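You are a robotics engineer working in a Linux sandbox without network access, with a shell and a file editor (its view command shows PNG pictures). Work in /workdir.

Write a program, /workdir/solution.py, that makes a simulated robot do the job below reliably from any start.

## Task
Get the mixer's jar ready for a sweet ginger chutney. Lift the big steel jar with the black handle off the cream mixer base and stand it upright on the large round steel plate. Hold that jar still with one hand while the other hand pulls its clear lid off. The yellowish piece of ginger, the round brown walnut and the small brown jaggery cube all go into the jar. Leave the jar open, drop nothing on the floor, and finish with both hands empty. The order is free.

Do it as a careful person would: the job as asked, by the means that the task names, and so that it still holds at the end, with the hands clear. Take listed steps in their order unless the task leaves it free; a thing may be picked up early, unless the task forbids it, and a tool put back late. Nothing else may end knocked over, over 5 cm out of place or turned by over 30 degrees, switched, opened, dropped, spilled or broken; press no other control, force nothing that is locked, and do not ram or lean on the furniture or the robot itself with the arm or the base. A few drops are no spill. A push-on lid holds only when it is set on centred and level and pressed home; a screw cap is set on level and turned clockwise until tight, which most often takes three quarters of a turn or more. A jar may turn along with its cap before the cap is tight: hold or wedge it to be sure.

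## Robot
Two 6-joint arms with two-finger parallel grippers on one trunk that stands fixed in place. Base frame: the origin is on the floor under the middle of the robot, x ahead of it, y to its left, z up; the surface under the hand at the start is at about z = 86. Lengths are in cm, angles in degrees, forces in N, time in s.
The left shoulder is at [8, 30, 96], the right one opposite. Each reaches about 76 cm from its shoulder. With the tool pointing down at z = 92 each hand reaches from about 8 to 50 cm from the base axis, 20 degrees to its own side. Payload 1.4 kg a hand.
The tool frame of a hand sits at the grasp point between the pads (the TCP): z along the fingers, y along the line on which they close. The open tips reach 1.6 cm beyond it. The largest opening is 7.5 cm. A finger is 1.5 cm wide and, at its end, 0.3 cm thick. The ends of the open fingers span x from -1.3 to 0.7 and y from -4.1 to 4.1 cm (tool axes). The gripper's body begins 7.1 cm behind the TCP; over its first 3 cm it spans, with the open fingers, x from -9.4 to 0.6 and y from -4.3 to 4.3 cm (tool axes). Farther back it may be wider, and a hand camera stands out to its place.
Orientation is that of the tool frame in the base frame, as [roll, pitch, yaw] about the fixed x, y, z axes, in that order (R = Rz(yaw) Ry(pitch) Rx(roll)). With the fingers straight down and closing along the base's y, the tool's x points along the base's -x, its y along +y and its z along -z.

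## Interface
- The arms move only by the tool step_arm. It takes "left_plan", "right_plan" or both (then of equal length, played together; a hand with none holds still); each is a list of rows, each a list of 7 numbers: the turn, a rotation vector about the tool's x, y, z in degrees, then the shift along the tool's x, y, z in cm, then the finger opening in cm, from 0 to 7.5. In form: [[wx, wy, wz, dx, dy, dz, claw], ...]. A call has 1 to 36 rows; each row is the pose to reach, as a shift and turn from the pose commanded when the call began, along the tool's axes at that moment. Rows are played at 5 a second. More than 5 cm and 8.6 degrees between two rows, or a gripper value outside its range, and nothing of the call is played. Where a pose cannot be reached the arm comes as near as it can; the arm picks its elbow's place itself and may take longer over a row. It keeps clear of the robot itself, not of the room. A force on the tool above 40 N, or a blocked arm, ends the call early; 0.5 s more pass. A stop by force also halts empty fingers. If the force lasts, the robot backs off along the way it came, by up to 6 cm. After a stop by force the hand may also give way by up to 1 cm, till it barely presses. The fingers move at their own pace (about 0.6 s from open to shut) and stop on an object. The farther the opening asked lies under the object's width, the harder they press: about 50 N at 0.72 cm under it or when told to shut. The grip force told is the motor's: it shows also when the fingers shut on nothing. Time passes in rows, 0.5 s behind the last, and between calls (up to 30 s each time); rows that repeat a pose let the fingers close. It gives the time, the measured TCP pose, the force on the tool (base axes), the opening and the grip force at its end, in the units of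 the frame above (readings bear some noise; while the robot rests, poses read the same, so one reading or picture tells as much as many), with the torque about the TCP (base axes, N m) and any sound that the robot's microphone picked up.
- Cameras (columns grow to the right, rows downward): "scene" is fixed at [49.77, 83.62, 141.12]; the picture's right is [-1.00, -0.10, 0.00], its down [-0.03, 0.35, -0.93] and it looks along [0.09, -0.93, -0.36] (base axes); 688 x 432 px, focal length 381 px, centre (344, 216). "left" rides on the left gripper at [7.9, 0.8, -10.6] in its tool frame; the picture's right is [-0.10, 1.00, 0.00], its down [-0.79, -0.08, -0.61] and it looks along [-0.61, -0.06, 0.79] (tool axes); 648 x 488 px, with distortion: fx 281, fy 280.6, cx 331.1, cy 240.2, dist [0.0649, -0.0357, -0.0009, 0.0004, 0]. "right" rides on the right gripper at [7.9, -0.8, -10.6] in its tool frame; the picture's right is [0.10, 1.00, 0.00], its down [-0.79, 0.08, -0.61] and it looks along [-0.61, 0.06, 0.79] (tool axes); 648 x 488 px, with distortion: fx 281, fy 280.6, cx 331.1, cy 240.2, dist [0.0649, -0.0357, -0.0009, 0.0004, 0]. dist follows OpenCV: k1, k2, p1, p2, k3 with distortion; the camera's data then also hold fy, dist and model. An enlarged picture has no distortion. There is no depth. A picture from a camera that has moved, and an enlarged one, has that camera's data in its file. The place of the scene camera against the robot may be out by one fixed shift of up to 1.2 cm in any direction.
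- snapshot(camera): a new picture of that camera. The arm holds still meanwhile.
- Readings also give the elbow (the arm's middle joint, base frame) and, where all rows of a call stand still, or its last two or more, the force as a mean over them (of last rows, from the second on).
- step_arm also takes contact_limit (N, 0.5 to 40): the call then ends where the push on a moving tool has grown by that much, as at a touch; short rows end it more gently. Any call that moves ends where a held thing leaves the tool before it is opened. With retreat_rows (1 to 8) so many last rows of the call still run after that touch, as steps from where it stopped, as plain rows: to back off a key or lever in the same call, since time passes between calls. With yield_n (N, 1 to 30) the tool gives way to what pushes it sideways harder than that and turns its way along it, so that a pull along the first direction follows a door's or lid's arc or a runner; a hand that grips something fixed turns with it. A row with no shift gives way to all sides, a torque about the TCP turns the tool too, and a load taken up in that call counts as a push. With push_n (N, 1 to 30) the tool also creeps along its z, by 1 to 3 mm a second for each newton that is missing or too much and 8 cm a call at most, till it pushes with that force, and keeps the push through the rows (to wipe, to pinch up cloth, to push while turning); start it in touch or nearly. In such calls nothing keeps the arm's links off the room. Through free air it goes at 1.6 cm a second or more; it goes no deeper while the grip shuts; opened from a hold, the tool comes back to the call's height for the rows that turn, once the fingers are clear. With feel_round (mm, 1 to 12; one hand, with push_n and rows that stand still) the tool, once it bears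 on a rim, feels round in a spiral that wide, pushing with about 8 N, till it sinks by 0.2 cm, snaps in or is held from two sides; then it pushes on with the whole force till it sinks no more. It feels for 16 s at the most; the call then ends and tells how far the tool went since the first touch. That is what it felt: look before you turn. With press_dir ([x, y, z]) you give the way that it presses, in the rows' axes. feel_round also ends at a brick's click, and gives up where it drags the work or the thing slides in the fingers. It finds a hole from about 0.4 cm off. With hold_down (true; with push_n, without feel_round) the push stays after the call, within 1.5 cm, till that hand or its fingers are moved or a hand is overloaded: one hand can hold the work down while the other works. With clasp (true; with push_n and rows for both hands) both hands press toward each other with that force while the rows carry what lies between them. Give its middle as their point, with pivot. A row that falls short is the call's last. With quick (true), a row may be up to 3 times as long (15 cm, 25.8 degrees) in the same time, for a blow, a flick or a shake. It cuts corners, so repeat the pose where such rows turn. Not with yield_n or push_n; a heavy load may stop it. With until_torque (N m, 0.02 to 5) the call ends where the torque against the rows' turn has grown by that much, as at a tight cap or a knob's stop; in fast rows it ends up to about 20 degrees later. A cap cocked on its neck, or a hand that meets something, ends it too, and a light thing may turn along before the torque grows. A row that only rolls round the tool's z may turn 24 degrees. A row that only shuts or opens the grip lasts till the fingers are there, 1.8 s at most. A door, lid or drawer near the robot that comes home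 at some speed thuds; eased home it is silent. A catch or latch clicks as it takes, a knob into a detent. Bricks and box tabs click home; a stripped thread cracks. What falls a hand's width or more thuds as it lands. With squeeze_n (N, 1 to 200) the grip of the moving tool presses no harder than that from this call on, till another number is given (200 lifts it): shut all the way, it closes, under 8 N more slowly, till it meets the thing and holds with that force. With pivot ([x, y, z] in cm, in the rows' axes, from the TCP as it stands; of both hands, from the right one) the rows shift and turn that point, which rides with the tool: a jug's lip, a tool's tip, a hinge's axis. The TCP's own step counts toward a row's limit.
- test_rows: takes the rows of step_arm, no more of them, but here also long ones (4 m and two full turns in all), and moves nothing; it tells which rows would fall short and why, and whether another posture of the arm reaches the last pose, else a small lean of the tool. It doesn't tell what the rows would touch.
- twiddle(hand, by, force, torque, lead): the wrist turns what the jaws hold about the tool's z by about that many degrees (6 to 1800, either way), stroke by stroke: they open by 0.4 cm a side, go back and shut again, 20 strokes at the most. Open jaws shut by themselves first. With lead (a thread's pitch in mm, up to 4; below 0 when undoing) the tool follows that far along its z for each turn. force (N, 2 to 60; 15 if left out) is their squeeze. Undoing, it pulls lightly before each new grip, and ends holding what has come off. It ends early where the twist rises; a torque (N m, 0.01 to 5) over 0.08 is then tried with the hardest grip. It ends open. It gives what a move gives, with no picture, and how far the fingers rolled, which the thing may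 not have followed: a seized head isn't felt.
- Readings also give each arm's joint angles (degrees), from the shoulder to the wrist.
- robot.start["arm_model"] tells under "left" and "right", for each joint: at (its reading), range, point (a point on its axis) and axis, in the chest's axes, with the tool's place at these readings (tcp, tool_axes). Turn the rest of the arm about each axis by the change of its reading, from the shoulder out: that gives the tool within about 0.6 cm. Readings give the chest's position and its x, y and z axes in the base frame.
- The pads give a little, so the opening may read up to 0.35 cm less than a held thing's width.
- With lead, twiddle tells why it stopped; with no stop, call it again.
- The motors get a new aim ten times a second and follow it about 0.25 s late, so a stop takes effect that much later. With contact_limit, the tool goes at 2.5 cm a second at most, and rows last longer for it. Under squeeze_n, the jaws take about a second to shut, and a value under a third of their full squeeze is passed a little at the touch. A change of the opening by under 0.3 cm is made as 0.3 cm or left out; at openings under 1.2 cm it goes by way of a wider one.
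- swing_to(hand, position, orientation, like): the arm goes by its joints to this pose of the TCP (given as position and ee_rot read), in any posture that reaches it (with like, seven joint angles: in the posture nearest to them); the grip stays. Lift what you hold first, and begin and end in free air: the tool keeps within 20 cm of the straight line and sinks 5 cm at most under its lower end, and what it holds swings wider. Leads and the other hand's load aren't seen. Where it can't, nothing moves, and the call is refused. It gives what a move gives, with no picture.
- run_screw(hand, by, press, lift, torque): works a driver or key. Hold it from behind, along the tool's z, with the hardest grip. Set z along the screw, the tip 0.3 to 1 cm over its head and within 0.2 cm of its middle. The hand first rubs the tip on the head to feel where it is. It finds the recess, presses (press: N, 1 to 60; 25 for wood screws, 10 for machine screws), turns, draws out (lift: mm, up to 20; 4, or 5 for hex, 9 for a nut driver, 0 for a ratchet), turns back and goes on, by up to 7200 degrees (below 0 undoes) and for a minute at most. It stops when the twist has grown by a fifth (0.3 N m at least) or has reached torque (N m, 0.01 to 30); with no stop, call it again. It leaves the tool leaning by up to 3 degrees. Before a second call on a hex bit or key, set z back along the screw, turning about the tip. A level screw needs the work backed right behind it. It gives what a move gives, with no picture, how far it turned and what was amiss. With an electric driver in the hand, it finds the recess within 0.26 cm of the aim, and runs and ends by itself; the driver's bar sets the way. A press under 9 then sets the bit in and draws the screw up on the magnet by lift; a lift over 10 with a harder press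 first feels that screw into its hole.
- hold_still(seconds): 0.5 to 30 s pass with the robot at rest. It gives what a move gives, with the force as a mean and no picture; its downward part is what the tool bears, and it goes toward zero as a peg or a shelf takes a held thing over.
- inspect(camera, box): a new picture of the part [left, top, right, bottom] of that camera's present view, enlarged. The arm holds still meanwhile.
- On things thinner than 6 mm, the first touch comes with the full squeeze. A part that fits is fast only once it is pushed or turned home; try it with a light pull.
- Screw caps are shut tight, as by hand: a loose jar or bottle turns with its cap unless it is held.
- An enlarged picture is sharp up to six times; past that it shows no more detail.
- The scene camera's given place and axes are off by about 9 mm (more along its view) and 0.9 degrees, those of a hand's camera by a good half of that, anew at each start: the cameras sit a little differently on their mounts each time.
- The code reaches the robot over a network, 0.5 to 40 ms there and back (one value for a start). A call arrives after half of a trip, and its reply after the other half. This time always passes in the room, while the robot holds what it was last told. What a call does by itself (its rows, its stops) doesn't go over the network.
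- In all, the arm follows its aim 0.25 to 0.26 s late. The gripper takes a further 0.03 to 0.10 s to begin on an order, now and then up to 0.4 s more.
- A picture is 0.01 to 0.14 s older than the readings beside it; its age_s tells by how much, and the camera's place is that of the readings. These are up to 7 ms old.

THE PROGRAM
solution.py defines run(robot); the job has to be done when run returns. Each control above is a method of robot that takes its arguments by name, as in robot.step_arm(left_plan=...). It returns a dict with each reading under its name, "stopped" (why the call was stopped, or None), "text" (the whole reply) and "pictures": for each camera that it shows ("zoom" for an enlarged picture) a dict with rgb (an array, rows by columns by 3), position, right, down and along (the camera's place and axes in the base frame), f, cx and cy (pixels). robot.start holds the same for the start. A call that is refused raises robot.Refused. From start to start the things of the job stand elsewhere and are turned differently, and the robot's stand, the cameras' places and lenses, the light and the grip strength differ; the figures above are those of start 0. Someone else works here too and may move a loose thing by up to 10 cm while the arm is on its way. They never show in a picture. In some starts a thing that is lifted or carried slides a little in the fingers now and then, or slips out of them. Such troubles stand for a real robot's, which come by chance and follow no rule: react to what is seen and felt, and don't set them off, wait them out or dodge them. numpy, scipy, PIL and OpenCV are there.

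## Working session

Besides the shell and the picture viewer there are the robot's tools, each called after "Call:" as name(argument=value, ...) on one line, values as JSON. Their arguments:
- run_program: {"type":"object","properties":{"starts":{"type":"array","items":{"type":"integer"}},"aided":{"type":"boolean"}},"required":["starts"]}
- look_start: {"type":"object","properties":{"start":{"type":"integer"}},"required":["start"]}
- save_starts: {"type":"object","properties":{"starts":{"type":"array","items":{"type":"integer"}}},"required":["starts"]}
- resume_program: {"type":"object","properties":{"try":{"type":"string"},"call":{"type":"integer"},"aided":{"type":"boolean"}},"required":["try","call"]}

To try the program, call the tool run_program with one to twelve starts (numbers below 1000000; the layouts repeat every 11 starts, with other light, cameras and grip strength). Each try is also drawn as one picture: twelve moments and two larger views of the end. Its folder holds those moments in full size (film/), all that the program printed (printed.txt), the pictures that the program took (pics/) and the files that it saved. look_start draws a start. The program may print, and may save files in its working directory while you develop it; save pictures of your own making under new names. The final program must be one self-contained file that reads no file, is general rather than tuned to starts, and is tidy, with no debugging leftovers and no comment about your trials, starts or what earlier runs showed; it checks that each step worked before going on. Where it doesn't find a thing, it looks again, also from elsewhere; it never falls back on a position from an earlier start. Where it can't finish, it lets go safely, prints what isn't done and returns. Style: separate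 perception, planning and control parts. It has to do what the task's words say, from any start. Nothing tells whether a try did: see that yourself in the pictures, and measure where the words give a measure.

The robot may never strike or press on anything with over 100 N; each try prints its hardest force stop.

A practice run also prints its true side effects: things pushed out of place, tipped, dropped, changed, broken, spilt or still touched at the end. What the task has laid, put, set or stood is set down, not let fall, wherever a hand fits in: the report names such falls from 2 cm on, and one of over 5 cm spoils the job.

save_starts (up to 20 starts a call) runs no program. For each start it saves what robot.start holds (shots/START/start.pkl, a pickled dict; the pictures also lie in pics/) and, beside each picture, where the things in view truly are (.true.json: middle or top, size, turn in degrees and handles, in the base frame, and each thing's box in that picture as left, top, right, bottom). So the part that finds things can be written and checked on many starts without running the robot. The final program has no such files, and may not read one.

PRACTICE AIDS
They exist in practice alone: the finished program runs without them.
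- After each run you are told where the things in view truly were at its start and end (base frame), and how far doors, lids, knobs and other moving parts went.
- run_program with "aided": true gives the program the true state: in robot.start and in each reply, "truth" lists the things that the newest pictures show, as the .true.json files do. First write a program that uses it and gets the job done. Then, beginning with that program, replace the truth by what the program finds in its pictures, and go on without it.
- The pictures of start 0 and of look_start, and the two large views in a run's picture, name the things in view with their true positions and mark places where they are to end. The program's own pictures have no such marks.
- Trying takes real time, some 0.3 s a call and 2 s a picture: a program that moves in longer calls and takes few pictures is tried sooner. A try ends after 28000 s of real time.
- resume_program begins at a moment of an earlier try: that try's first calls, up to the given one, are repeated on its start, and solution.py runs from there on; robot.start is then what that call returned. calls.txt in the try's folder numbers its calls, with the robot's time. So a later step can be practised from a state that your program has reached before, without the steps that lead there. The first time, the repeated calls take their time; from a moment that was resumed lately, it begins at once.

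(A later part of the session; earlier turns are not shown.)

```bash
cd /workdir && cat src/h_plan.py
```

```text
# ======================================================================================
# Planning: where to look, grip and let go
# ======================================================================================

HANDLE_OPENING, KNOB_OPENING = 4.1, 7.0
HANDLE_GRIP_HEIGHT = 7.9
# Angles between the fingers and the handle's plane. Held square, the jar's weight can't turn it.
CARRYING_ANGLES, HOLDING_ANGLES = (90,), (50, 60, 70, 80, 90)
KNOB_ROOT = 2.3  # height on the lid at which the fingertips meet its dome
HOVER = 4.5  # how far over its seat or the plate the jar is carried
MOST_OFF_CENTRE = 3.4  # how far from the plate's middle the jar may be stood, for reach


@dataclass
class Move:
    """A working pose of one hand, with the joint path on which it is approached."""
    hand: str
    approach: np.ndarray
    cost: float

    @property
    def joints(self):
        return self.approach[-1]

    @property
    def pose(self):
        return forward(self.hand, self.joints)


def cheapest(options):
    return min(filter(None, options), key=lambda option: option.cost, default=None)


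def required(plan, purpose):
    if plan is None:
        raise Setback(f"found no way to {purpose}")
    return plan


def strain(q):
    """Cost of postures near the joints' ends; infinite where out of reach."""
    slack = np.minimum(q - JOINT_LOW, JOINT_HIGH - q)
    return np.nan_to_num((((16 - slack).clip(0) / 8) ** 2).sum(-1), nan=np.inf)


def tip_depth(pitch):
    """How far the fingertips reach below the TCP."""
    return 1.6 * np.sin(np.radians(pitch)) + 0.6 * np.cos(np.radians(pitch))


def best_move(space, tcp, tool, cost, standoffs, least_room, good_room=2.0):
    """The cheapest of the poses that can be approached in a straight line from a standoff."""
    q = inverse(space.hand, tcp, tool, 5)
    cost = cost + strain(q)
    tcp, best = np.broadcast_to(tcp, q.shape[:-1] + (3,)), None
    order = np.argsort(cost)[:np.isfinite(cost).sum()]
    for batch in np.array_split(order, len(order) // 25 + 1):
        if best and cost[batch[0]] >= best.cost:
            break
        batch = batch[space.clearance(q[batch]) >= least_room]
        for rank, standoff in enumerate(standoffs if len(batch) else ()):
            line = np.linspace(1, 0, 9)[:, None] * np.broadcast_to(standoff, tcp.shape)[batch, None]
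            paths = inverse(space.hand, tcp[batch, None] + line, tool[batch, None], 3)
            room = space.clearance(paths).min(1)
            total = np.where(room < least_room, np.inf, cost[batch] + 0.3 * rank + 2 * (good_room - room).clip(0) ** 2)
            if total.min() < (best.cost if best else np.inf):
                best = Move(space.hand, paths[total.argmin()], total.min())
    return best


def plan_look(space, target, framing, aside):
    """A pose from which the camera sees the target past the fingers and past the other things."""
    distance, elevation, size = framing
    radial = bearing(target - ARM_BASE[space.hand])
    swing, rise, reach = combinations(np.arange(-45, 46, 15), elevation + np.array([-24, -16, -8, 0, 10, 20]),
                                      distance * np.array([0.8, 1, 1.25, 1.55, 1.9]))
    eyes = target - reach[:, None] * tool_axes(radial + swing, rise)[..., 2]
    off_axis = CAMERA_HALF_ANGLE - np.degrees(size / reach)
    tool = tool_axes(radial + swing, rise - off_axis + CAMERA_TILT)
    sight = eyes[:, None] + np.linspace(0, 1, 20)[:, None] * (target - eyes)[:, None]
    blocked = np.zeros(len(eyes), bool)
    for x, y, _, outer, _, high in space.rings:
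        if high > COUNTER_Z + 3.5 and level_length(target - [x, y, 0]) > outer + 0.5 and outer > 2:
            blocked |= ((level_length(sight - [x, y, 0]) < outer + 1) & (sight[..., 2] < high + 1)).any(1)
    cost = (((swing - aside) / 20) ** 2 + ((rise - elevation) / 12) ** 2 + (np.log(reach / distance) / 0.2) ** 2
            + 30 * blocked)
    return best_move(space, eyes - tool @ CAMERA_SEAT, tool, cost, [np.zeros(3)], 3.0)


def plan_handle_grip(scene, hand, angles, other=None):
    """A grip on the handle's bar, with one finger through the loop."""
    jar = scene.jar
    side, angle, pitch = combinations((1, -1), angles, (10, 14, 18, 24))
    tool = tool_axes(jar.yaw + 180 + side * angle, pitch)
    bar = jar.foot + (HANDLE_REACH + 0.2) * toward(jar.yaw) + HANDLE_GRIP_HEIGHT * UP
    return best_move(Space(scene, hand, HANDLE_OPENING, other), bar + 0.6 * tool[..., 2], tool,
                     ((angle - 88) / 18) ** 2 + ((pitch - 19) / 5) ** 2, [-8 * tool[..., 2]], 0.1, 1.0)


def plan_carrying_grips(scene):
    return list(filter(None, (plan_handle_grip(scene, hand, CARRYING_ANGLES) for hand in HANDS)))


def knob_poses(jar, heading, pitch):
    return jar.foot + (JAR_HEIGHT + KNOB_ROOT + tip_depth(pitch))[..., None] * UP, tool_axes(heading, pitch)


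def knob_standoffs(heading):
    return [3 * UP - 6 * toward(heading), 1.5 * UP - 7 * toward(heading)]


def plan_knob_grip(scene, hand, other=None):
    """A grip on the lid's knob, steep enough if it can be for setting the lid down level."""
    swing, pitch = combinations(np.arange(-60, 61, 15), np.arange(0, 61, 5))
    heading = bearing(scene.jar.foot - ARM_BASE[hand]) + swing
    return best_move(Space(scene, hand, KNOB_OPENING, other, ["knob"]), *knob_poses(scene.jar, heading, pitch),
                     (swing / 50) ** 2 + ((pitch - 38) / 18) ** 2, knob_standoffs(heading), 0.6, 1.0)


@dataclass
class Opening:
    hold: Move
    pull: Move

    @property
    def cost(self):
        return self.hold.cost + self.pull.cost


def plan_opening(scene):
    """One hand on the handle and the other on the knob, for the jar as it stands."""
    options = []
    for holder in HANDS:
        hold = plan_handle_grip(scene, holder, HOLDING_ANGLES)
        pull = hold and plan_knob_grip(scene, OTHER[holder], hold.joints)
        options.append(pull and Opening(hold, pull))
    return cheapest(options)


def with_jar(scene, **changes):
    return replace(scene, jar=replace(scene.jar, **changes))


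def carry_path(scene, grip, foot, swing):
    """Joint path that lifts the jar, turns it by swing and brings it over foot; None if blocked."""
    start, (tcp, tool) = scene.jar.foot, grip.pose
    high = (start[2] if scene.jar.seated else foot[2]) + HOVER
    feet = np.vstack([np.linspace(start, at_height(start, high), 5), at_height(np.linspace(start, foot, 25), high),
                      np.linspace(at_height(foot, high), foot + HOVER * UP, 12)])
    turns = turn(2, np.r_[np.zeros(5), np.linspace(0, swing, 25), np.full(12, swing)])
    path = inverse(grip.hand, feet + turns @ (tcp - start), turns @ tool, 3)
    space = Space(scene, grip.hand, 2, load=jar_load(scene.jar, grip.pose))
    return path if np.isfinite(path).all() and space.passable(path[4:], 0.6, -10) else None


@dataclass
class Transfer:
    hand: str
    rise: np.ndarray  # joint path straight up
    carry: np.ndarray  # joint path on to HOVER above the goal
    goal: Jar


def plan_transfer(scene, grips):
    """Which of the grips takes the jar to where on the plate, so that it can be opened there."""
    inward = bearing(sum(ARM_BASE.values()) / 2 - scene.plate)
    swings, best, least_cost = np.arange(-165, 181, 15.0), None, np.inf
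    for share, angle in ((0, 0), (0.5, -22), (0.5, 22), (1, -22), (1, 22), (1, 100), (1, -100)):
        if least_cost < 4 + 2.4 * share ** 2:
            break
        foot = at_height(scene.plate, PLATE_FLOOR_Z) + share * MOST_OFF_CENTRE * toward(inward + angle)
        goals = [replace(scene.jar, foot=foot, yaw=scene.jar.yaw + swing, seated=False) for swing in swings]
        openings = [plan_opening(replace(scene, jar=goal)) for goal in goals]
        direct = np.array([opening.cost if opening else 60 for opening in openings])
        after_turning = (direct + 12 + abs(wrap(swings - swings[:, None])) / 45).min(1)
        cost = np.minimum(direct, after_turning) + 2.4 * share ** 2 + (swings / 90) ** 2
        for grip in grips:
            tcp, tool = grip.pose
            ends = inverse(grip.hand, foot + turn(2, swings) @ (tcp - scene.jar.foot), turn(2, swings) @ tool, 5)
            total = cost + grip.cost + strain(ends)
            for i in np.argsort(total):
                path = carry_path(scene, grip, foot, swings[i]) if total[i] < least_cost else None
                if path is not None:
                    best, least_cost = Transfer(grip.hand, path[:5], path[5:], goals[i]), total[i]
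    return best


def wanted_swing(scene, planner):
    """The turn of the jar about its axis after which the planner does best; None if none helps."""
    swings = np.arange(-180, 180, 15.0)
    plans = [planner(with_jar(scene, yaw=scene.jar.yaw + swing)) for swing in swings]
    cost = np.array([plan.cost if plan else 30 for plan in plans])
    cost = cost + 0.15 * (np.roll(cost, 1) + np.roll(cost, -1)) + abs(swings) / 60
    return swings[cost.argmin()] if any(plans) else None


@dataclass
class Stroke:
    """A pose at which the hand takes hold, and the joint path along which it then works."""
    grip: Move
    path: np.ndarray
    amount: float
    cost: float


def plan_twist(scene, hand, swing, other):
    """A stroke that turns the standing jar by its knob, by as much of swing as the wrist allows."""
    gripping = Space(scene, hand, KNOB_OPENING, other, ["knob"])
    turning = Space(scene, hand, KNOB_OPENING, other, ["knob", "handle"])
    middle, pitch = combinations(np.arange(-60, 61, 10), np.arange(-5, 76, 10))
    for amount in swing / np.array([1, 2, 3, 4, 6]):
        heading = bearing(scene.jar.foot - ARM_BASE[hand]) + middle[:, None] + amount * np.linspace(-0.5, 0.5, 9)
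        tcp, tool = knob_poses(scene.jar, heading, pitch[:, None])
        paths = inverse(hand, tcp, tool, 5)
        cost = np.where(turning.clearance(paths[:, ::4]).min(1) > 0.5, strain(paths).max(1), np.inf)
        grip = best_move(gripping, tcp[:, 0], tool[:, 0], cost + (middle / 60) ** 2 + ((pitch - 30) / 50) ** 2,
                         knob_standoffs(heading[:, 0]), 0.5, 1.0)
        if grip:
            knob, axes = grip.pose
            path = inverse(hand, knob, turn(2, np.linspace(0, amount, 40)) @ axes)
            return Stroke(grip, path, amount, grip.cost + 3 * swing / amount)
    return None


def plan_rest(scene, hand, load, other):
    """Where to put a held thing down: on bare counter, clear of the ways to the ingredients."""
    spots = scene.counter.strip(load.radius + 2, 26, 2)
    in_the_way = np.vstack([scene.clutter, scene.doubtful, disc_balls(scene.plate, 13, 0)[:, :3],
                            disc_balls(scene.mixer, 13, 0)[:, :3], [scene.plate, scene.mixer]])
    room = cKDTree(in_the_way[:, :2]).query(spots[:, :2])[0] - max(load.radius, 6)
    for piece in scene.pieces.values():
        base = min(ARM_BASE.values(), key=lambda base: level_length(piece.centre - base))
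        length = max(8, level_length(piece.centre - base) - 45)
        lane = piece.centre + np.linspace(0, length, 12)[:, None] * toward(bearing(base - piece.centre))
        room = np.minimum(room, level_length(spots[:, None] - lane).min(1) - load.radius - 5)
    index, pitch = combinations(np.flatnonzero(room > 1), np.unique(np.maximum(load.pitch, (0, 36, 42))))
    spots, room = spots[index.astype(int)], room[index.astype(int)]
    heading = bearing(spots - ARM_BASE[hand])
    cost = (((pitch - load.pitch) / 15) ** 2 + ((5 - room).clip(0) / 2) ** 2 + level_length(spots - scene.jar.foot) / 25
            + ((12 - scene.counter.depth(spots)).clip(0) / 3) ** 2)
    return best_move(Space(scene, hand, KNOB_OPENING, other, load=load),
                     spots - tool_axes(heading, load.pitch) @ load.foot, tool_axes(heading, pitch), cost,
                     [7 * UP, 7 * UP - 3 * toward(heading)], 0.2, 1.2)


def plan_pick(scene, hand, name, other):
    """A grip across an ingredient, with the fingertips just over what it lies on."""
    piece = scene.pieces[name]
    swing, pitch, short = combinations(np.arange(-110, 111, 10), (38, 42, 46, 52, 60, 70, 80), (0, 0.6, 1.2))
    heading = bearing(piece.centre - ARM_BASE[hand]) + swing
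    cost = (swing / 70) ** 2 + ((pitch - 56) / 20) ** 2 + 3 * short ** 2
    if name == "ginger":
        askew = abs(wrap(heading - piece.yaw, 180))
        cost += np.where(askew > 32, np.inf, (askew / 14) ** 2)
    floor = PLATE_FLOOR_Z if level_length(piece.centre - scene.plate) < PLATE_RADIUS else COUNTER_Z
    tcp = at_height(piece.centre, floor + 0.1) + tip_depth(pitch)[:, None] * UP - short[:, None] * toward(heading)
    return best_move(Space(scene, hand, WIDE_OPEN, other, [name]), tcp, tool_axes(heading, pitch), cost,
                     [8 * UP - 2 * toward(heading), 7 * UP - 4 * toward(heading), 6 * UP - 6 * toward(heading)], 0.1, 1.5)


def plan_rake(scene, hand, name, other):
    """A stroke of the shut fingers, laid flat on an ingredient, that draws it nearer."""
    piece = scene.pieces[name]
    space = Space(scene, hand, 0, other, [name])
    radial = bearing(piece.centre - ARM_BASE[hand])
    options = []
    for angle, length in itertools.product((0, 25, -25, 50, -50), (10, 6)):
        shift = -length * toward(radial + angle)
        track = piece.centre + np.linspace(0.3, 1, 6)[:, None] * shift
        room = (level_length(track[:, None, :2] - space.rings[:, :2]) - space.rings[:, 3]).min()
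        if room < 2.5 or scene.counter.depth(track[-1]) < 6:
            continue
        swing, pitch, roll = combinations((-15, -4, 4, 15), (24, 28, 34), (90, -90))
        grip = best_move(space, at_height(piece.centre, COUNTER_Z + 2.2) + 1.2 * toward(radial + swing),
                         tool_axes(radial + swing, pitch, roll), (swing / 15) ** 2 + ((pitch - 32) / 8) ** 2,
                         [5 * UP - back * toward(radial) for back in (1, 2.5)], 0.5)
        if grip:
            tcp, tool = grip.pose
            path = straight(hand, (tcp, tool), (tcp + shift, tool))
            if space.passable(path, 0.5):
                options.append(Stroke(grip, path, length, grip.cost + (angle / 30) ** 2 - length / 3 + max(0, 6 - room)))
    return cheapest(options)


def plan_release(scene, hand, load, opening, other):
    """The deepest pose in the open jar's mouth at which the fingers can let a thing go."""
    foot, carried = scene.jar.foot, load.balls
    swing, pitch, ahead, height = combinations((-30, 0, 30), np.arange(5, 71, 5), np.arange(-3, 3.1), np.arange(9, 18.1))
    heading = bearing(foot - ARM_BASE[hand]) + swing
    tcp, tool = foot + ahead[:, None] * toward(heading) + height[:, None] * UP, tool_axes(heading, pitch)
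    thing = tcp[:, None] + carried[:, :3] @ np.swapaxes(tool, 1, 2)
    outmost = (level_length(thing - foot) + carried[:, 3]).max(1)
    lift = (foot[2] + JAR_HEIGHT + 2 - (thing[..., 2] - carried[:, 3]).min(1)).clip(0.5)[:, None]
    cost = np.where(outmost > 5.5, np.inf, height + (swing / 40) ** 2 + (outmost - 4).clip(0) ** 2)
    return best_move(Space(scene, hand, opening, other, load=load), tcp, tool, cost,
                     [lift * UP, lift * (UP - 0.5 * toward(heading))], 0.8, 1.6)
```

```bash
cd /workdir && cat src/i_control.py
```

```text
# ======================================================================================
# Control
# ======================================================================================

FRICTION = np.array([0.25, 0.4, 0.3, 0.37, 0.35, 0.3])  # degrees by which a joint trails its command
BRISK, STEADY, GENTLE = 3.5, 2.2, 1.1  # cm per row
HARD_SQUEEZE = 200


def eased(hand, path, pace):
    """Joint angles, one set for each row, that run through a path with a soft start and end."""
    tcp, tool = forward(hand, path)
    turns = np.degrees(Rotation.from_matrix(np.swapaxes(tool[:-1], 1, 2) @ tool[1:]).magnitude())
    efforts = np.max([np.linalg.norm(np.diff(tcp, axis=0), axis=1), turns / 1.8,
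                      abs(np.diff(path, axis=0)).max(1) / 3], axis=0)
    travel = np.r_[0, np.cumsum(efforts + 1e-6)]
    rows = np.arange(1, np.ceil(travel[-1] / pace) + 4)
    speeds = np.r_[np.minimum(4, np.minimum(rows, rows[::-1])), 0]
    stations = travel[-1] * np.cumsum(speeds) / speeds.sum()
    return np.column_stack([np.interp(stations, travel, angles) for angles in path.T])


class Arm:
    """Steers one soft arm by true joint angles, allowing for its offsets, load and friction."""

    def __init__(self, robot, hand, calibration, readings):
        self.robot, self.hand, self.calibration = robot, hand, calibration
        self.readings = readings  # shared by both arms
        self.claw = self.opening = WIDE_OPEN
        self.lift, self.lift_point = 0.0, np.zeros(3)  # upward force, and where in the tool frame
        self.way_out = None  # from a grip back into free air, in the tool frame
        self.load = None
        self._start_afresh()

    def _start_afresh(self):
        self._command, self._commanded_pose = self.read_joints, self._read_pose
        self._trim, self._direction = np.zeros(6), np.zeros(6)
        self.aim = self.joints

    @property
    def _read_pose(self):
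        return (self.readings[f"{self.hand}_position"] + READING_OFFSET,
                Rotation.from_euler("xyz", self.readings[f"{self.hand}_ee_rot"], degrees=True).as_matrix())

    @property
    def read_joints(self):
        return inverse(self.hand, *self._read_pose, None)

    @property
    def joints(self):
        q = self.read_joints
        return q + self.calibration.joint_error(self.hand, q, -self._torque(q, self.lift) / 100)

    @property
    def pose(self):
        return forward(self.hand, self.joints)

    @property
    def gap(self):
        return self.readings[f"{self.hand}_finger_gap"]

    def _torque(self, q, lift):
        tcp, tool = forward(self.hand, q)
        return lever_arms(self.hand, q, tcp + tool @ self.lift_point)[..., 2] * lift

    def follow(self, path, pace=BRISK, lift=None, **options):
        """Go along a joint path, while the upward force changes evenly to lift."""
        lifts = np.linspace(self.lift, self.lift if lift is None else lift, len(path) + 1)[1:]
        torque, directions = self._torque(path, lifts[:, None]), []
        for change in np.diff(np.vstack([self.aim, path]), axis=0):
            self._direction = np.clip(self._direction + change / 0.1, -1, 1)
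            directions.append(self._direction)
        commands = (path - self.calibration.joint_error(self.hand, path, -torque / 100)
                    + torque / STIFFNESS + FRICTION * directions + self._trim)
        commands = np.vstack([self._command, commands.clip(JOINT_LOW, JOINT_HIGH)])
        commands = eased(self.hand, commands, pace)
        self.aim, self.lift = path[-1], lifts[-1]
        for first in range(0, len(commands), 36):
            self._play(commands[first:first + 36], options)

    def _play(self, commands, options):
        tcp, tool = forward(self.hand, commands)
        origin, axes = self._commanded_pose
        rows = np.column_stack([Rotation.from_matrix(axes.T @ tool).as_rotvec(degrees=True),
                                (tcp - origin) @ axes, np.full(len(tcp), self.claw)])
        try:
            self.readings.update(self.robot.step_arm(**{f"{self.hand}_plan": rows.tolist()}, **options))
        except self.robot.Refused as refusal:
            self.aim = self.joints
            raise Setback(f"a move of the {self.hand} arm was refused: {refusal}") from refusal
        self._command, self._commanded_pose = commands[-1], (tcp[-1], tool[-1])
        if self.readings["stopped"]:
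            self._start_afresh()
            raise Setback(f"the {self.hand} arm was stopped: {self.readings['stopped']}")

    def stay(self, **options):
        self.follow(np.tile(self.aim, (4, 1)), STEADY, **options)

    @property
    def miss(self):
        return np.linalg.norm(forward(self.hand, self.aim)[0] - self.pose[0])

    def settle(self, tolerance=0.3):
        """Trim the command for what friction doesn't explain, until the tool stands as aimed."""
        for _ in range(3):
            if self.miss < tolerance:
                break
            error = self.aim - self.joints
            lag = FRICTION * self._direction + error
            self._trim += (lag - lag.clip(-FRICTION, FRICTION)) * min(1, 2 / self.miss)
            self._direction = (lag / FRICTION).clip(-1, 1) + 2 * np.sign(error) * (abs(error) > 0.1)
            self.stay()

    def relax(self):
        """Aim where the tool stands, so that it no longer strains against what it holds."""
        self.aim, self._direction = self.joints, np.zeros(6)

    def slide(self, shift, pace=GENTLE):
        """Shift the tool in a straight line, as far as the arm reaches."""
        tcp, tool = forward(self.hand, self.aim)
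        line = tcp + np.linspace(0, 1, 12)[:, None] * shift
        self.follow(inverse(self.hand, line, tool, None).clip(JOINT_LOW, JOINT_HIGH), pace)

    def open(self, opening):
        if opening != self.claw:
            self.claw = self.opening = opening
            self.stay()

    def close_in(self, move):
        """Follow a move's approach from its standoff, and note the way back."""
        tcp, tool = move.pose
        self.way_out = (forward(self.hand, move.approach[0])[0] - tcp) @ tool
        self.follow(move.approach, GENTLE)
        if self.miss > 2.2:
            raise Setback(f"something is in the way of the {self.hand} hand")

    def grip(self, what, widths, squeeze=HARD_SQUEEZE):
        self.claw = 0.0
        self.stay(squeeze_n=squeeze)
        self.check_grip(what, widths)

    def check_grip(self, what, widths):
        if not widths[0] < self.gap < widths[1]:
            raise Setback(f"the {self.hand} hand doesn't hold the {what}")

    def let_go(self):
        """Leave the held thing to what it rests on, open the fingers and back away."""
        self._trim = np.zeros(6)
        if self.lift:
            self.stay(lift=0.0)
        self.relax()
        self.load = None
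        self.open(self.opening)
        way_out, self.way_out = self.way_out, None
        if way_out is not None:
            self.slide(self.pose[1] @ way_out)

    def snapshot(self):
        picture = self.robot.snapshot(camera=self.hand)["pictures"][self.hand]
        return View(picture, self.hand, self.read_joints, self.gap)
```

```bash
cd /workdir && head -c 29000 src/j_job.py
```

```text
# ======================================================================================
# The job: keeping track of the scene
# ======================================================================================

# Joint angles of the left arm for looking round, drawn in and high up; the first is its rest.
LOOKOUTS = np.array([[0, -17, 81, 80, 0, 0], [40, -12, 76, 84, 0, 0], [45, 5, 65, 70, -35, 35],
                     [0, -23, 112, 33, 6, -36], [0, 5, 58, 82, 0, 40], [-40, -17, 81, 80, 0, 0],
                     [-53, 6, 60, 80, 26, -36], [-15, 5, 70, 78, -20, 10]], float)
WORKSPACE_MIDDLE, WORKSPACE_RADIUS = np.array([30.0, 0.0, COUNTER_Z]), 80
ROUGH_MATCH, GOOD_MATCH = 0.28, 0.3
LOOSE_MISFIT, STRICT_MISFIT = 18, 10
# How a thing is best looked at: from how far, from how high an angle, and with what room around it.
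JAR_FRAMING, PLATE_FRAMING, PIECE_FRAMING, COUNTER_FRAMING = (36, 28, 11), (40, 38, 9), (24, 52, 4), (38, 48, 10)


def lookouts(hand):
    return LOOKOUTS * [OUTWARD[hand], 1, 1, 1, OUTWARD[hand], OUTWARD[hand]]


class Scout:
    """Moves the arms through free space, and keeps the scene up to date with their cameras."""

    def __init__(self, robot):
        self.calibration, self.scene = Calibration(), None
        readings = dict(robot.start)
        self.arms = {hand: Arm(robot, hand, self.calibration, readings) for hand in HANDS}
        self.wide_views, self.jar_views = [], []
        self.marks = {}  # a landmark for each thing that hasn't been touched since it was seen

    def other(self, arm):
        return self.arms[OTHER[arm.hand]].joints

    def space(self, arm):
        return Space(self.scene, arm.hand, arm.gap, self.other(arm), load=arm.load)

    def go(self, arm, joints):
        if abs(joints - arm.aim).max() > 0.05:
            arm.follow(self.space(arm).route(arm.aim, joints), STEADY if arm.load else BRISK)

    def rest(self, arm):
        self.go(arm, lookouts(arm.hand)[0])

    def picture(self, arm):
        view = arm.snapshot()
        self.calibration.add(view)
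        self.calibration.solve((6, 2, 1))
        return view

    def mark(self, name, point, sized):
        """The landmark for a point of a thing; a new one if the thing has moved."""
        mark = self.marks.get(name)
        if not (mark and mark.sightings and np.linalg.norm(mark.fit()[0] - point) < SAME_PLACE):
            mark = self.marks[name] = Landmark(point[2], sized)
            self.calibration.landmarks.append(mark)
        return mark

    def pin(self, name, views, model, place, floor, height):
        """Calibrate on a thing found at a place, and give that place as all its views tell it."""
        mark = self.mark(name, at_height(place, floor + height), True)
        for view in views:
            apparent = apparent_place(view, model, place)
            if apparent is not None:
                mark.add(view, apparent + height * UP)
        self.calibration.solve((8, 4, 2, 1))
        return at_height(mark.fit()[0] if mark.sightings else place, floor)

    def pin_jar(self, views, jar):
        return replace(jar, foot=self.pin("jar", views, jar.outline, jar.foot, jar.floor, 9))

    def pin_plate(self, views, plate):
        return self.pin("plate", views, plate_outline, plate, COUNTER_Z, PLATE_HEIGHT)

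    def look(self, arm, target, framing, asides=(0,)):
        """Views of a target from several sides, as far as this arm can get them."""
        arm.open(WIDE_OPEN)
        views = []
        for aside in asides:
            lookout = plan_look(self.space(arm), target, framing, aside)
            if lookout and not (views and np.allclose(lookout.joints, arm.aim)):
                self.go(arm, lookout.joints)
                views.append(self.picture(arm))
        return views

    def look_with(self, hands, target, framing, asides=(0,)):
        views = []
        for arm in map(self.arms.get, hands):
            views += self.look(arm, target, framing, asides)
            self.rest(arm)
        return views

    def look_round(self):
        views = []
        for arm in self.arms.values():
            if self.scene:
                self.rest(arm)
            else:
                arm.follow(np.linspace(arm.aim, lookouts(arm.hand)[0], 20))
        for arm in self.arms.values():
            arm.open(WIDE_OPEN)
            for joints in np.roll(lookouts(arm.hand), -1, axis=0):
                arm.follow(np.linspace(arm.aim, joints, 20))
                views.append(arm.snapshot())
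                self.calibration.add(views[-1])
            rays = fingertip_rays(views[-len(LOOKOUTS):])
            if rays is not None:
                self.calibration.fingertips[arm.hand] = (views[-1].mount, rays)
        self.calibration.solve()
        return views

    def survey(self):
        """Find the counter and the things on it, and calibrate the arms on the jar and the plate."""
        views = self.look_round()
        jar = find_jar(views, [Jar(WORKSPACE_MIDDLE)], WORKSPACE_RADIUS, ROUGH_MATCH)
        plate = find_plate(views, WORKSPACE_MIDDLE, WORKSPACE_RADIUS, ROUGH_MATCH)
        if jar is None or plate is None:
            raise Setback("the jar or the plate isn't to be seen")
        jar, plate = self.pin_jar(views, jar), self.pin_plate(views, plate)
        jar, plate = find_jar(views, [jar], 3, 0), find_plate(views, plate, 3, 0)
        self.marks, self.calibration.landmarks = {}, []
        jar, plate = self.pin_jar(views, jar), self.pin_plate(views, plate)
        self.scene = Scene(find_counter(views, [jar.foot, plate]), at_height(jar.foot, COUNTER_Z), plate, jar)
        self.wide_views = views
        self.map_counter(views, INGREDIENT_LOOKS)

    def map_counter(self, views, names, limit=LOOSE_MISFIT):
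        """Note which of the named ingredients these views show, and what else stands about."""
        scene = self.scene
        scene.pieces = find_pieces(views, scene.counter, names, limit)
        all_views = self.wide_views + [view for view in views if view not in self.wide_views]
        scene.clutter, scene.doubtful = map(scene.unexplained, find_clutter(all_views, scene.counter))

    def sweep(self, names, limit=LOOSE_MISFIT):
        """Look over the whole counter within reach."""
        spots, views = self.scene.counter.strip(13, 13, 22), []
        for arm in self.arms.values():
            for spot in spots[level_length(spots - ARM_BASE[arm.hand]) < arm_distance(spots) + 8]:
                views += self.look(arm, spot, COUNTER_FRAMING)
            self.rest(arm)
        self.map_counter(views, names, limit)

    def find_jar(self):
        """Look at the jar from both sides, or all round if it isn't about where it was."""
        scene = self.scene
        views = self.look_with(HANDS, scene.jar.foot + 9 * UP, JAR_FRAMING, (-20, 20))
        jar = find_jar(views, [scene.jar], 12, GOOD_MATCH) if views else None
        if jar is None:
            views = self.look_round()
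            guesses = [replace(scene.jar, seated=seated) for seated in (True, False)]
            jar = find_jar(views, guesses, 45, GOOD_MATCH)
        if jar is None:
            raise Setback("the jar isn't to be seen standing upright")
        jar = self.pin_jar(views, jar)
        self.jar_views, scene.jar = views, replace(jar, yaw=handle_yaw(views, jar))
        if jar.seated:
            scene.mixer = at_height(jar.foot, COUNTER_Z)

    def sight_jar(self, arm):
        """Put the jar's place right by what this hand sees from where it is."""
        view = self.picture(arm)
        jar = find_jar([view], [self.scene.jar], 0, ROUGH_MATCH)
        if jar and np.linalg.norm(jar.foot - self.scene.jar.foot) < 1.2:
            jar = self.pin_jar([view], jar)
            self.scene.jar = replace(jar, yaw=handle_yaw(self.jar_views + [view], jar))
        else:
            self.confirm_jar(arm)

    def confirm_jar(self, arm):
        if not self.check_jar(OTHER[arm.hand]):
            raise Setback("the jar isn't where it was")

    def check_jar(self, hand):
        """Look with a free hand whether the jar is still in its place; note its new one if not."""
        jar = self.scene.jar
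        for asides in ((0,), (-25, 25)):
            views = self.look_with([hand], jar.foot + 9 * UP, JAR_FRAMING, asides)
            found = find_jar(views, [jar], 12, ROUGH_MATCH) if views else None
            if found and level_length(found.foot - jar.foot) < 1.2:
                return True
        self.scene.jar = required(found, "see the jar")
        return False

    def check_plate(self, hands):
        """Look with free hands where the plate is, and tell whether it is about where it was."""
        plate = self.scene.plate
        for asides in ((0,), (-25, 25)):
            views = self.look_with(hands, plate, PLATE_FRAMING, asides)
            found = find_plate(views, plate, 12, ROUGH_MATCH) if views else None
            if found is not None and level_length(found - plate) < 1.5:
                break
        self.scene.plate = self.pin_plate(views, required(found, "see the plate"))
        return level_length(found - plate) < 1.5

    def sight_piece(self, name, view):
        """Put the ingredients' places right by a view; False if it doesn't show the named one."""
        found = track_pieces(view, self.scene.counter, self.scene.pieces)
        marks = {key: self.mark(key, piece.centre, False) for key, piece in found.items()}
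        pixels = {key: view.project(piece.centre) for key, piece in found.items()}
        for key, piece in found.items():
            marks[key].add(view, piece.centre)
        self.calibration.solve((4, 1))
        for key, piece in found.items():
            piece.centre = view.on_plane(pixels[key], piece.centre[2])
        self.scene.pieces.update(found)
        return name in found

    def find_piece(self, name, names):
        """Look at an ingredient from close by; search the counter first if its place isn't known."""
        for search in (None, self.sweep, lambda names: self.map_counter(self.look_round(), names)):
            if search:
                search(names)
            if name in self.scene.pieces:
                centre = self.scene.pieces[name].centre
                arm = self.arms[min(HANDS, key=lambda hand: level_length(centre - ARM_BASE[hand]))]
                if any(self.sight_piece(name, view) for view in self.look(arm, centre, PIECE_FRAMING)):
                    return
                self.rest(arm)
        raise Setback(f"the {name} isn't to be seen")


# ======================================================================================
# The job: its steps
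# ======================================================================================

JAR_WEIGHT, LID_WEIGHT = 4.2, 0.5
HANDLE_WIDTHS, KNOB_WIDTHS, PIECE_WIDTHS = (1.0, 2.3), (2.4, 4.0), (0.6, 6.2)
LIGHT_SQUEEZE, LOOSE_SQUEEZE, LIGHT_TOUCH = 15, 4, 0.6
HARDEST_PULL = 34
TRIES = 2


class Job:
    def __init__(self, robot):
        self.scout = Scout(robot)
        self.arms = self.scout.arms
        self.to_add = list(INGREDIENT_LOOKS)
        self.checked = False

    @property
    def scene(self):
        return self.scout.scene

    def approach(self, arm, planner, sight, opening):
        """Go to the planned standoff, look and plan anew until both agree; then close in."""
        move = planner()
        for _ in range(3):
            arm.open(WIDE_OPEN)
            self.scout.go(arm, move.approach[0])
            sight(arm)
            move = planner()
            if np.linalg.norm(forward(arm.hand, move.approach[0])[0] - arm.pose[0]) < 5:
                break
        self.scout.go(arm, move.approach[0])
        arm.open(opening)
        arm.settle()
        arm.close_in(move)

    def take_handle(self, arm, angles):
        def planner():
            return required(plan_handle_grip(self.scene, arm.hand, angles, self.scout.other(arm)),
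                            "grip the handle")

        self.approach(arm, planner, self.scout.sight_jar, HANDLE_OPENING)
        self.scout.marks.pop("jar", None)
        arm.grip("handle", HANDLE_WIDTHS)
        arm.relax()

    def take_knob(self, arm, planner, sight):
        self.approach(arm, planner, sight, KNOB_OPENING)
        self.scout.marks.pop("jar", None)
        arm.stay(lift=-LIGHT_TOUCH)
        arm.grip("knob", KNOB_WIDTHS)

    def turn_jar_for(self, planner):
        """Turn the standing jar by its knob until the planner finds a way."""
        for _ in range(8):
            if planner(self.scene):
                return
            self.twist_jar(required(wanted_swing(self.scene, planner), "get at the handle"))
            self.scout.find_jar()
        raise Setback("the handle can't be turned within reach")

    def twist_jar(self, swing):
        def stroke(arms):
            return required(cheapest(plan_twist(self.scene, arm.hand, swing, self.scout.other(arm))
                                     for arm in arms), "turn the jar")

        arm = self.arms[stroke(self.arms.values()).grip.hand]
        self.take_knob(arm, lambda: stroke([arm]).grip, self.scout.confirm_jar)
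        twist = stroke([arm])
        arm.follow(twist.path, STEADY)
        self.scene.jar.yaw += twist.amount
        arm.let_go()
        self.scout.rest(arm)

    def move_jar(self):
        scout, scene = self.scout, self.scene
        scout.find_jar()
        self.turn_jar_for(lambda scene: cheapest(plan_carrying_grips(scene)))
        scout.check_plate(HANDS)
        arm = self.arms[required(plan_transfer(scene, plan_carrying_grips(scene)), "carry the jar").hand]
        self.take_handle(arm, CARRYING_ANGLES)
        load = jar_load(scene.jar, arm.pose)
        arm.lift_point = load.foot + 7 * UP @ arm.pose[1]
        for _ in range(3):
            transfer = required(plan_transfer(scene, [Move(arm.hand, arm.aim[None], 0)]), "carry the jar")
            arm.load = load
            arm.stay(lift=JAR_WEIGHT + LID_WEIGHT * scene.jar.lidded)
            arm.follow(transfer.rise, GENTLE)
            arm.settle(0.6)
            arm.check_grip("handle", HANDLE_WIDTHS)
            scene.jar = replace(transfer.goal, foot=transfer.goal.foot + HOVER * UP)
            arm.follow(transfer.carry, STEADY)
            if scout.check_plate([OTHER[arm.hand]]):
                break
        arm.check_grip("handle", HANDLE_WIDTHS)
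        arm.settle(0.4)
        arm.slide(-HOVER * UP)
        scene.jar = transfer.goal
        arm.stay(lift=0.0, squeeze_n=LOOSE_SQUEEZE)
        arm.let_go()
        scout.rest(arm)

    def pull_apart(self, holder, puller):
        """Pull harder step by step, while the holding hand bears down, until the lid comes free."""
        knob = puller.pose[0]
        holder.lift_point, puller.lift_point = (knob - holder.pose[0]) @ holder.pose[1], np.zeros(3)
        apart = knob[2] - holder.pose[0][2]
        for force in np.arange(3, HARDEST_PULL, 1.5):
            holder.stay(lift=min(0, JAR_WEIGHT - force))
            puller.stay(lift=force)
            puller.check_grip("knob", KNOB_WIDTHS)
            if puller.pose[0][2] - holder.pose[0][2] > apart + 2.5:
                return
        raise Setback("the lid doesn't come off")

    def open_jar(self):
        scout, scene = self.scout, self.scene
        scout.sweep(self.to_add)
        scout.find_jar()
        if not (scene.jar.lidded and scene.jar_on_plate()):
            return
        self.turn_jar_for(plan_opening)
        opening = plan_opening(scene)
        holder, puller = self.arms[opening.hold.hand], self.arms[opening.pull.hand]
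        self.take_handle(holder, HOLDING_ANGLES)
        self.take_knob(puller, lambda: required(plan_knob_grip(scene, puller.hand, holder.joints), "grip the knob"),
                       scout.picture)
        puller.relax()
        foot = scene.jar.foot + JAR_HEIGHT * UP
        lid = Load("lid", foot, disc_balls(foot, LID_RADIUS, 0), puller.pose)
        self.pull_apart(holder, puller)
        puller.load, scene.jar.lidded = lid, False
        puller.relax()
        puller.stay(lift=LID_WEIGHT)
        holder.stay(lift=0.0)
        self.put_down(puller)
        scout.rest(puller)
        holder.let_go()
        scout.rest(holder)
        scout.find_jar()

    def put_down(self, arm):
        """Set what the hand holds on a free spot of the counter."""
        load = arm.load
        move = required(plan_rest(self.scene, arm.hand, load, self.scout.other(arm)), f"put the {load.name} down")
        self.scout.go(arm, move.approach[0])
        arm.settle(0.4)
        arm.close_in(move)
        tcp, tool = move.pose
        foot = at_height(tcp + tool @ load.foot, COUNTER_Z)
        if load.name == "lid":
            self.scene.lid = foot
            arm.stay(lift=-2.0, squeeze_n=LOOSE_SQUEEZE)
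        elif load.name == "jar":
            self.scene.jar = replace(self.scene.jar, foot=foot, yaw=bearing(tcp - foot), seated=False)
        arm.let_go()

    def sight_piece(self, arm, name):
        if not self.scout.sight_piece(name, self.scout.picture(arm)):
            raise Setback(f"the {name} isn't where it was")

    def rake(self, name):
        """Draw an ingredient that lies too far away for a grip towards the robot."""
        stroke = required(cheapest(plan_rake(self.scene, arm.hand, name, self.scout.other(arm))
                                   for arm in self.arms.values()), f"reach the {name}")
        arm = self.arms[stroke.grip.hand]
        arm.open(0.0)
        self.scout.go(arm, stroke.grip.approach[0])
        arm.settle()
        arm.close_in(stroke.grip)
        self.scout.marks.pop(name, None)
        arm.follow(stroke.path, GENTLE)
        self.scene.pieces[name].centre += 0.7 * at_height(arm.pose[0] - stroke.grip.pose[0], 0)
        arm.let_go()

    def add(self, name):
        scout, scene = self.scout, self.scene

        def pick(arms):
            return cheapest(plan_pick(scene, arm.hand, name, scout.other(arm)) for arm in arms)

        scout.find_piece(name, self.to_add)
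        for _ in range(4):
            if pick(self.arms.values()):
                break
            self.rake(name)
            scout.find_piece(name, self.to_add)
        arm = self.arms[required(pick(self.arms.values()), f"grip the {name}").hand]
        scout.rest(self.arms[OTHER[arm.hand]])
        self.approach(arm, lambda: required(pick([arm]), f"grip the {name}"),
                      lambda arm: self.sight_piece(arm, name), WIDE_OPEN)
        scout.marks.pop(name, None)
        arm.stay(lift=-LIGHT_TOUCH)
        arm.grip(name, PIECE_WIDTHS, LIGHT_SQUEEZE)
        arm.stay(lift=0.0)
        piece = scene.pieces[name]
        arm.load = Load(name, at_height(piece.centre, COUNTER_Z), piece_balls(name, piece), arm.pose)
        arm.slide(arm.pose[1] @ arm.way_out)
        for _ in range(3):
            arm.check_grip(name, PIECE_WIDTHS)
            arm.opening = arm.gap + 1.2
            release = required(plan_release(scene, arm.hand, arm.load, arm.opening, scout.other(arm)),
                               "reach into the jar")
            scout.go(arm, release.approach[0])
            if scout.check_jar(OTHER[arm.hand]):
                break
        arm.settle()
        arm.close_in(release)
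        arm.check_grip(name, PIECE_WIDTHS)
        arm.let_go()
        self.to_add.remove(name)
        del scene.pieces[name]

    def check(self):
        """See that the jar stands open on the plate and that no ingredient lies about."""
        self.scout.sweep(INGREDIENT_LOOKS, STRICT_MISFIT)
        self.scout.find_jar()
        self.scout.check_plate(HANDS)
        self.to_add = list(self.scene.pieces)
        self.checked = True

    def open_steps(self):
        """What is still to do, in order, by the words for it."""
        scene = self.scene
        if scene is None:
            return {"find the jar and the plate": self.scout.survey}
        steps = {}
        if not scene.jar_on_plate():
            steps["stand the jar on the plate"] = self.move_jar
        if scene.jar.lidded:
            steps["pull the lid off"] = self.open_jar
        reach = {name: arm_distance(piece.centre) for name, piece in scene.pieces.items()}
        for name in sorted(self.to_add, key=lambda name: reach.get(name, np.inf)):
            steps[f"put the {name} into the jar"] = functools.partial(self.add, name)
        if steps:
            self.checked = False
        return steps or ({} if self.checked else {"check the result": self.check})

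    def clear_hands(self):
        """Put down what is held, let go and draw both arms back."""
        for arm in sorted(self.arms.values(), key=lambda arm: -arm.lift):
            for _ in range(2):
                try:
                    if arm.load and arm.gap > 0.5:
                        self.put_down(arm)
                    arm.let_go()
                    if self.scene:
                        self.scout.rest(arm)
                    break
                except Setback as setback:
                    print(f"Trouble in clearing the {arm.hand} hand: {setback}.")

    def run(self):
        tries = collections.Counter()
        while steps := self.open_steps():
            ready = list(steps) if self.scene and self.scene.jar_on_plate() and not self.scene.jar.lidded else list(steps)[:1]
            words = min(ready, key=lambda words: tries[words] // 2)
            if tries[words] >= TRIES:
                break
            tries[words] += 1
            try:
                steps[words]()
            except Setback as setback:
                print(f"Setback in trying to {words}: {setback}.")
                self.clear_hands()
        self.clear_hands()
        print(f"Not done: {'; '.join(steps)}." if steps else "Done: the jar stands open on the plate, with all in it.")


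def run(robot):
    Job(robot).run()
```

```bash
cd /workdir && cat dev/mock.py dev/wrap.py dev/build.sh dev/ed.py
```

```text
"""Whole job on an ideal kinematic robot with true perception. usage: mock.py [-v] start[:seed[:what]] ..."""
exec(open('/workdir/dev/lib.py').read())
import types,traceback,builtins
W=types.SimpleNamespace(); VERB='-v' in sys.argv
def desc(p,R): return f'{p} hd {bearing(R[:,2]):.0f} p {pitch_of(R):.0f}'
def say(*a): W.log.append(' '.join(map(str,a)))
print=say
def FP(c,y): p=Piece.__new__(Piece); p.centre=np.array(c,float); p.yaw=y; p.blobs=[]; return p
Arm.joints=property(lambda a:a.aim if hasattr(a,'aim') else a.read_joints)
Arm.gap=property(lambda a:W.gap[a.hand])
Arm.pose=property(lambda a:(lambda p:(p[0]+UP*6*(a.lift>12),p[1]))(forward(a.hand,a.aim)))
def play(a,commands,options):
    assert np.isfinite(commands).all(); h=a.hand; p,R=a.pose; W.t+=.2*len(commands)+.5; a.readings.update(text='',stopped=None)
    if h in W.held:
        n,off,y=W.held[h]; c=p+R@off; y=y+bearing(R[:,2])
        if n=='jar': W.jar.foot,W.jar.yaw=c,y; W.jar.seated=level_length(c-W.mixer)<2
        elif n=='knob':
            if a.lift>12: W.jar.lidded=False; W.held[h]=('lid',off,y)
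            else: W.jar.yaw=y
        elif n=='lid': W.lid=at_height(c,86)
        else: W.P[n]=FP(c,y)
        slip=n==W.slip and W.rng.random()<.3
        if a.claw>0 or slip:
            del W.held[h]
            if n in W.P:
                if level_length(c-W.jar.foot)<6: del W.P[n]
                else: W.P[n].centre[2]=87.2
            if slip: W.slip=None; W.gap[h]=0; say('  SLIP',n,c); a.readings['stopped']='left the tool'; raise Setback('slipped')
    elif a.claw==0 and W.gap[h]>4:
        W.gap[h]=0
        for n,c,f,y,g in [('jar',W.jar.foot+10.6*toward(W.jar.yaw)+8*UP,W.jar.foot,W.jar.yaw,1.4),('knob',W.jar.foot+18*UP,W.jar.foot+15*UP,W.jar.yaw,3.3)]+[(k,q.centre,q.centre,q.yaw,2.9) for k,q in W.P.items()]:
            if np.linalg.norm(c-p)<2: W.held[h]=(n,(f-p)@R,y-bearing(R[:,2])); W.gap[h]=g
    elif a.claw==0 and p[2]<89.5 and W.last[h][2]<89.5:
        for q in W.P.values():
            if level_length(q.centre-W.last[h])<3: q.centre+=.8*at_height(p-W.last[h],0)
        if level_length(W.plate-W.last[h])<12: W.plate=W.plate+.8*at_height(p-W.last[h],0)
    if a.claw>0: W.gap[h]=a.claw
    W.last[h]=p
    if W.move:
        c=W.plate if W.move=='plate' else W.P[W.move].centre
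        if np.linalg.norm(p-c)<22 and (W.move!='plate' or 1):
            for _ in range(99):
                n=c+W.rng.uniform(5,10)*toward(W.rng.uniform(0,360)); r=12.5 if W.move=='plate' else 3
                O=[(W.mixer,13)]+[(W.plate,13)]*(W.move!='plate')+[(q.centre,3) for k,q in W.P.items() if k!=W.move]+[(W.lid,7)]*(W.lid is not None)
                if all(level_length(n-o)>r+k for o,k in O) and W.C.depth(n)>r*.8 and (not len(W.cl) or level_length(W.cl-n).min()>r): say('  MOVED',W.move,c,n); c[:]=n; break
            W.move=None
Arm._play=play
_ci=Arm.close_in
def ci(a,m): say('   in',a.hand[0],desc(*m.pose),f'c {m.cost:.1f} yaw {W.jar.yaw:.0f}'); _ci(a,m)
Arm.close_in=ci
def survey(s): s.scene=Scene(W.C,W.mixer.copy(),W.plate.copy(),replace(W.jar,yaw=None)); s.map_counter([],INGREDIENT_LOOKS); [a.follow(np.linspace(a.aim,lookouts(a.hand)[0],9)) for a in s.arms.values()]
Scout.survey=survey; Scout.picture=lambda s,a:object(); Scout.look_round=lambda s:[s.rest(a) for a in s.arms.values()]; Scout.pin=lambda s,n,v,m,p,f,h:at_height(p,f)
find_jar=lambda v,g,r,m:replace(g[0],foot=W.jar.foot.copy(),seated=W.jar.seated); find_plate=lambda *a:W.plate.copy(); handle_yaw=lambda *a:wrap(W.jar.yaw); has_lid=lambda *a:W.jar.lidded
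find_lid=lambda *a:W.lid
find_pieces=lambda v,c,names,l:{k:FP(q.centre,q.yaw) for k,q in W.P.items() if k in names}; find_clutter=lambda *a:(W.cl,W.cl[:0])
def sp(s,n,v): s.scene.pieces.update(find_pieces(0,0,s.scene.pieces,0)); return n in W.P
Scout.sight_piece=sp
for arg in [a for a in sys.argv[1:] if a!='-v']:
    s,seed,what=(arg.split(':')+[0,''][arg.count(':'):]); s=int(s)
    T,p,p2,C,cl,un=pickle.load(open(f'../data/sc{s}.pkl','rb')); W.P={k:FP(T[k]['centre'],T[k]['yaw']) for k in INGREDIENT_LOOKS}
    W.cl=cl[np.all([level_length(cl-c)>r for c,r in [(p,17),(p2,15)]+[(q.centre,6) for q in W.P.values()]],0)&(C.depth(cl)>(20 if s==17 else 0))]
    N={'g':'ginger','w':'walnut','j':'jaggery cube','p':'plate','l':'lid'}
    W.C,W.mixer,W.plate,W.jar,W.lid=C,at_height(p,86),at_height(p2,86),Jar(at_height(p,101),T['big mixer jar']['yaw']),None; W.gap=dict.fromkeys(HANDS,7.5); W.held={}; W.last={}; W.t=0; W.log=[]; W.rng=np.random.default_rng(int(seed)); W.move=N.get(what[1:]) if what[:1]=='m' else None; W.slip=N.get(what[1:]) if what[:1]=='s' else None
    class R: start={'left_position':[40,30,88.5],'right_position':[40,-30,88.5],'left_ee_rot':[180,0,180],'right_ee_rot':[180,0,180]}; Refused=KeyError
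    t=time.time()
    try: run(R)
    except Exception: traceback.print_exc(-2); sys.exit()
    builtins.print('==',arg,f'sim {W.t:.0f} cpu {time.time()-t:.0f} left {list(W.P)} off {level_length(W.jar.foot-W.plate):.1f}',*['\n'+l for l in W.log if VERB or not l.startswith(('   in','Done'))],flush=True)


# ---- development recorder (not part of the final program)
import pickle as _pickle, time as _time
np.set_printoptions(precision=1, suppress=True, linewidth=200)
_T = {}; _lines = []; _REC = [None]
def _log(*a): _lines.append(f'{len(_REC[0].log)-1:3d} ' + ' '.join(map(str, a)))
class _Rec:
    def __init__(s, robot):
        s._r = robot; s.Refused = robot.Refused; s.start = robot.start; s.log = [('start', {}, s._pack(robot.start))]
    def _pack(s, r):
        for t in r.get('truth') or []: _T[t['name']] = t
        r = dict(r); r['pictures'] = {k: {**p, 'rgb': None} for k, p in (r.get('pictures') or {}).items()}; return r
    def __getattr__(s, name):
        def call(**kw):
            r = getattr(s._r, name)(**kw); s.log.append((name, kw, s._pack(r)))
            extra = [l for l in r['text'].split('\n') if name == 'step_arm' and not l.startswith(('left_', 'right_', 'chest', 'time_s', 'left joints', 'right joints'))]
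            if extra: _log('  !!', extra)
            return r
        return call
def _safe(show, *a, **k):
    try: return show(*a, **k)
    except Exception as e: return f'LOGERR {e!r}'
def _desc(p, R): return f'{p} hd {bearing(R[:, 2]):.0f} p {pitch_of(R):.0f}'
def _after(owner, name, show):
    f = owner[name] if isinstance(owner, dict) else getattr(owner, name)
    def g(*a, **k):
        r = f(*a, **k); t = _safe(show, r, *a, **k); t and _log(t); return r
    owner.__setitem__(name, g) if isinstance(owner, dict) else setattr(owner, name, g)
def _before(owner, name, show):
    f = getattr(owner, name)
    def g(*a, **k):
        _log(_safe(show, *a, **k)); return f(*a, **k)
    setattr(owner, name, g)
def _tj():
    t = _T.get('big mixer jar')
    return t and f"true {np.array(t['centre']) - 2.55 * toward(t['yaw']) - 7.5 * UP} {t['yaw']} tilt {t['tilt']}"
def _tp(n): t = _T.get(n); return t and f"true {t['centre']} {t['yaw']}"
def _jar(r, s, *a, **k): j = s.scene.jar; return f'  jar {j.foot} {j.yaw:.0f} lid {int(j.lidded)} {_tj()}'
_after(globals(), 'locate', lambda r, v, m, *a, **k: f"    loc {'plate' if m is plate_outline else 'lidded' if m.__self__.lidded else 'open'} n{len(v)} {r[0]} m {r[1]:.2f}")
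_after(Scout, 'find_jar', _jar); _after(Scout, 'sight_jar', _jar)
_after(Scout, 'check_plate', lambda r, s, *a: f"  plate {s.scene.plate} {r} {_tp('steel plate')}")
_after(Scout, 'map_counter', lambda r, s, v, *n: f"  map n{len(v)} " + ' '.join(f'{k[0]}{p.centre[:2]} f{misfit(k, p.blobs):.0f} t{p.blobs[0].trust:.1f}' for k, p in s.scene.pieces.items()) + f' clutter {len(s.scene.clutter)} {len(s.scene.doubtful)}')
_after(Scout, 'sight_piece', lambda r, s, n, v: f"  piece {r} {(p := s.scene.pieces[n]).centre} {p.yaw:.0f} f{misfit(n, p.blobs[:1]):.0f} {_tp(n)}")
_after(Arm, 'close_in', lambda r, a, m: f'  in {a.hand[0]} {_desc(*m.pose)} err {a.pose[0] - m.pose[0]} trim {abs(a._trim).max():.1f} c {m.cost:.1f}')
_before(Arm, 'check_grip', lambda a, w, *_: f'    gap {w} {a.gap} z {a.pose[0][2]:.1f} lift {a.lift}')
_before(Arm, 'let_go', lambda a: f'  let_go {a.hand[0]} {a.pose[0]} err {a.pose[0] - forward(a.hand, a.aim)[0]}')
for _n in ('move_jar', 'twist_jar', 'open_jar', 'put_down', 'rake', 'add', 'check', 'clear_hands'):
    _before(Job, _n, lambda j, *a, _n=_n: f'{_n.upper()} {[x for x in a if isinstance(x, (str, float))]} cpu {_time.process_time():.0f}')
_print = print
def print(*a): _log('>>', *a); _print(*a)
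_run = run
def run(robot):
    rec = _REC[0] = _Rec(robot)
    try: _run(rec)
    finally:
        open('trace.txt', 'w').write('\n'.join(_lines) + '\n')
        _pickle.dump(rec.log, open('rec.pkl', 'wb'))
#!/bin/sh
cd /workdir; python - "$@" <<'P'
import glob,sys
s='\n\n\n'.join(open(f).read().strip('\n') for f in sorted(glob.glob('src/*.py')))+'\n'
if 'final' not in sys.argv: s+=open('dev/wrap.py').read()
open('solution.py','w').write(s); compile(s,'solution.py','exec')
P
import os
os.chdir('/workdir/src')
import glob
def _f(k): return glob.glob(f'/workdir/src/{k}_*.py')[0] if len(k)==1 else k
def sub(k,a,b):
    f=_f(k); s=open(f).read(); assert s.count(a)>=1,(f,a); open(f,'w').write(s.replace(a,b))
def cut(k,a,b,new):
    f=_f(k); s=open(f).read(); i=s.index(a); j=s.index(b,i) if b else len(s); open(f,'w').write(s[:i]+new+s[j:])
```

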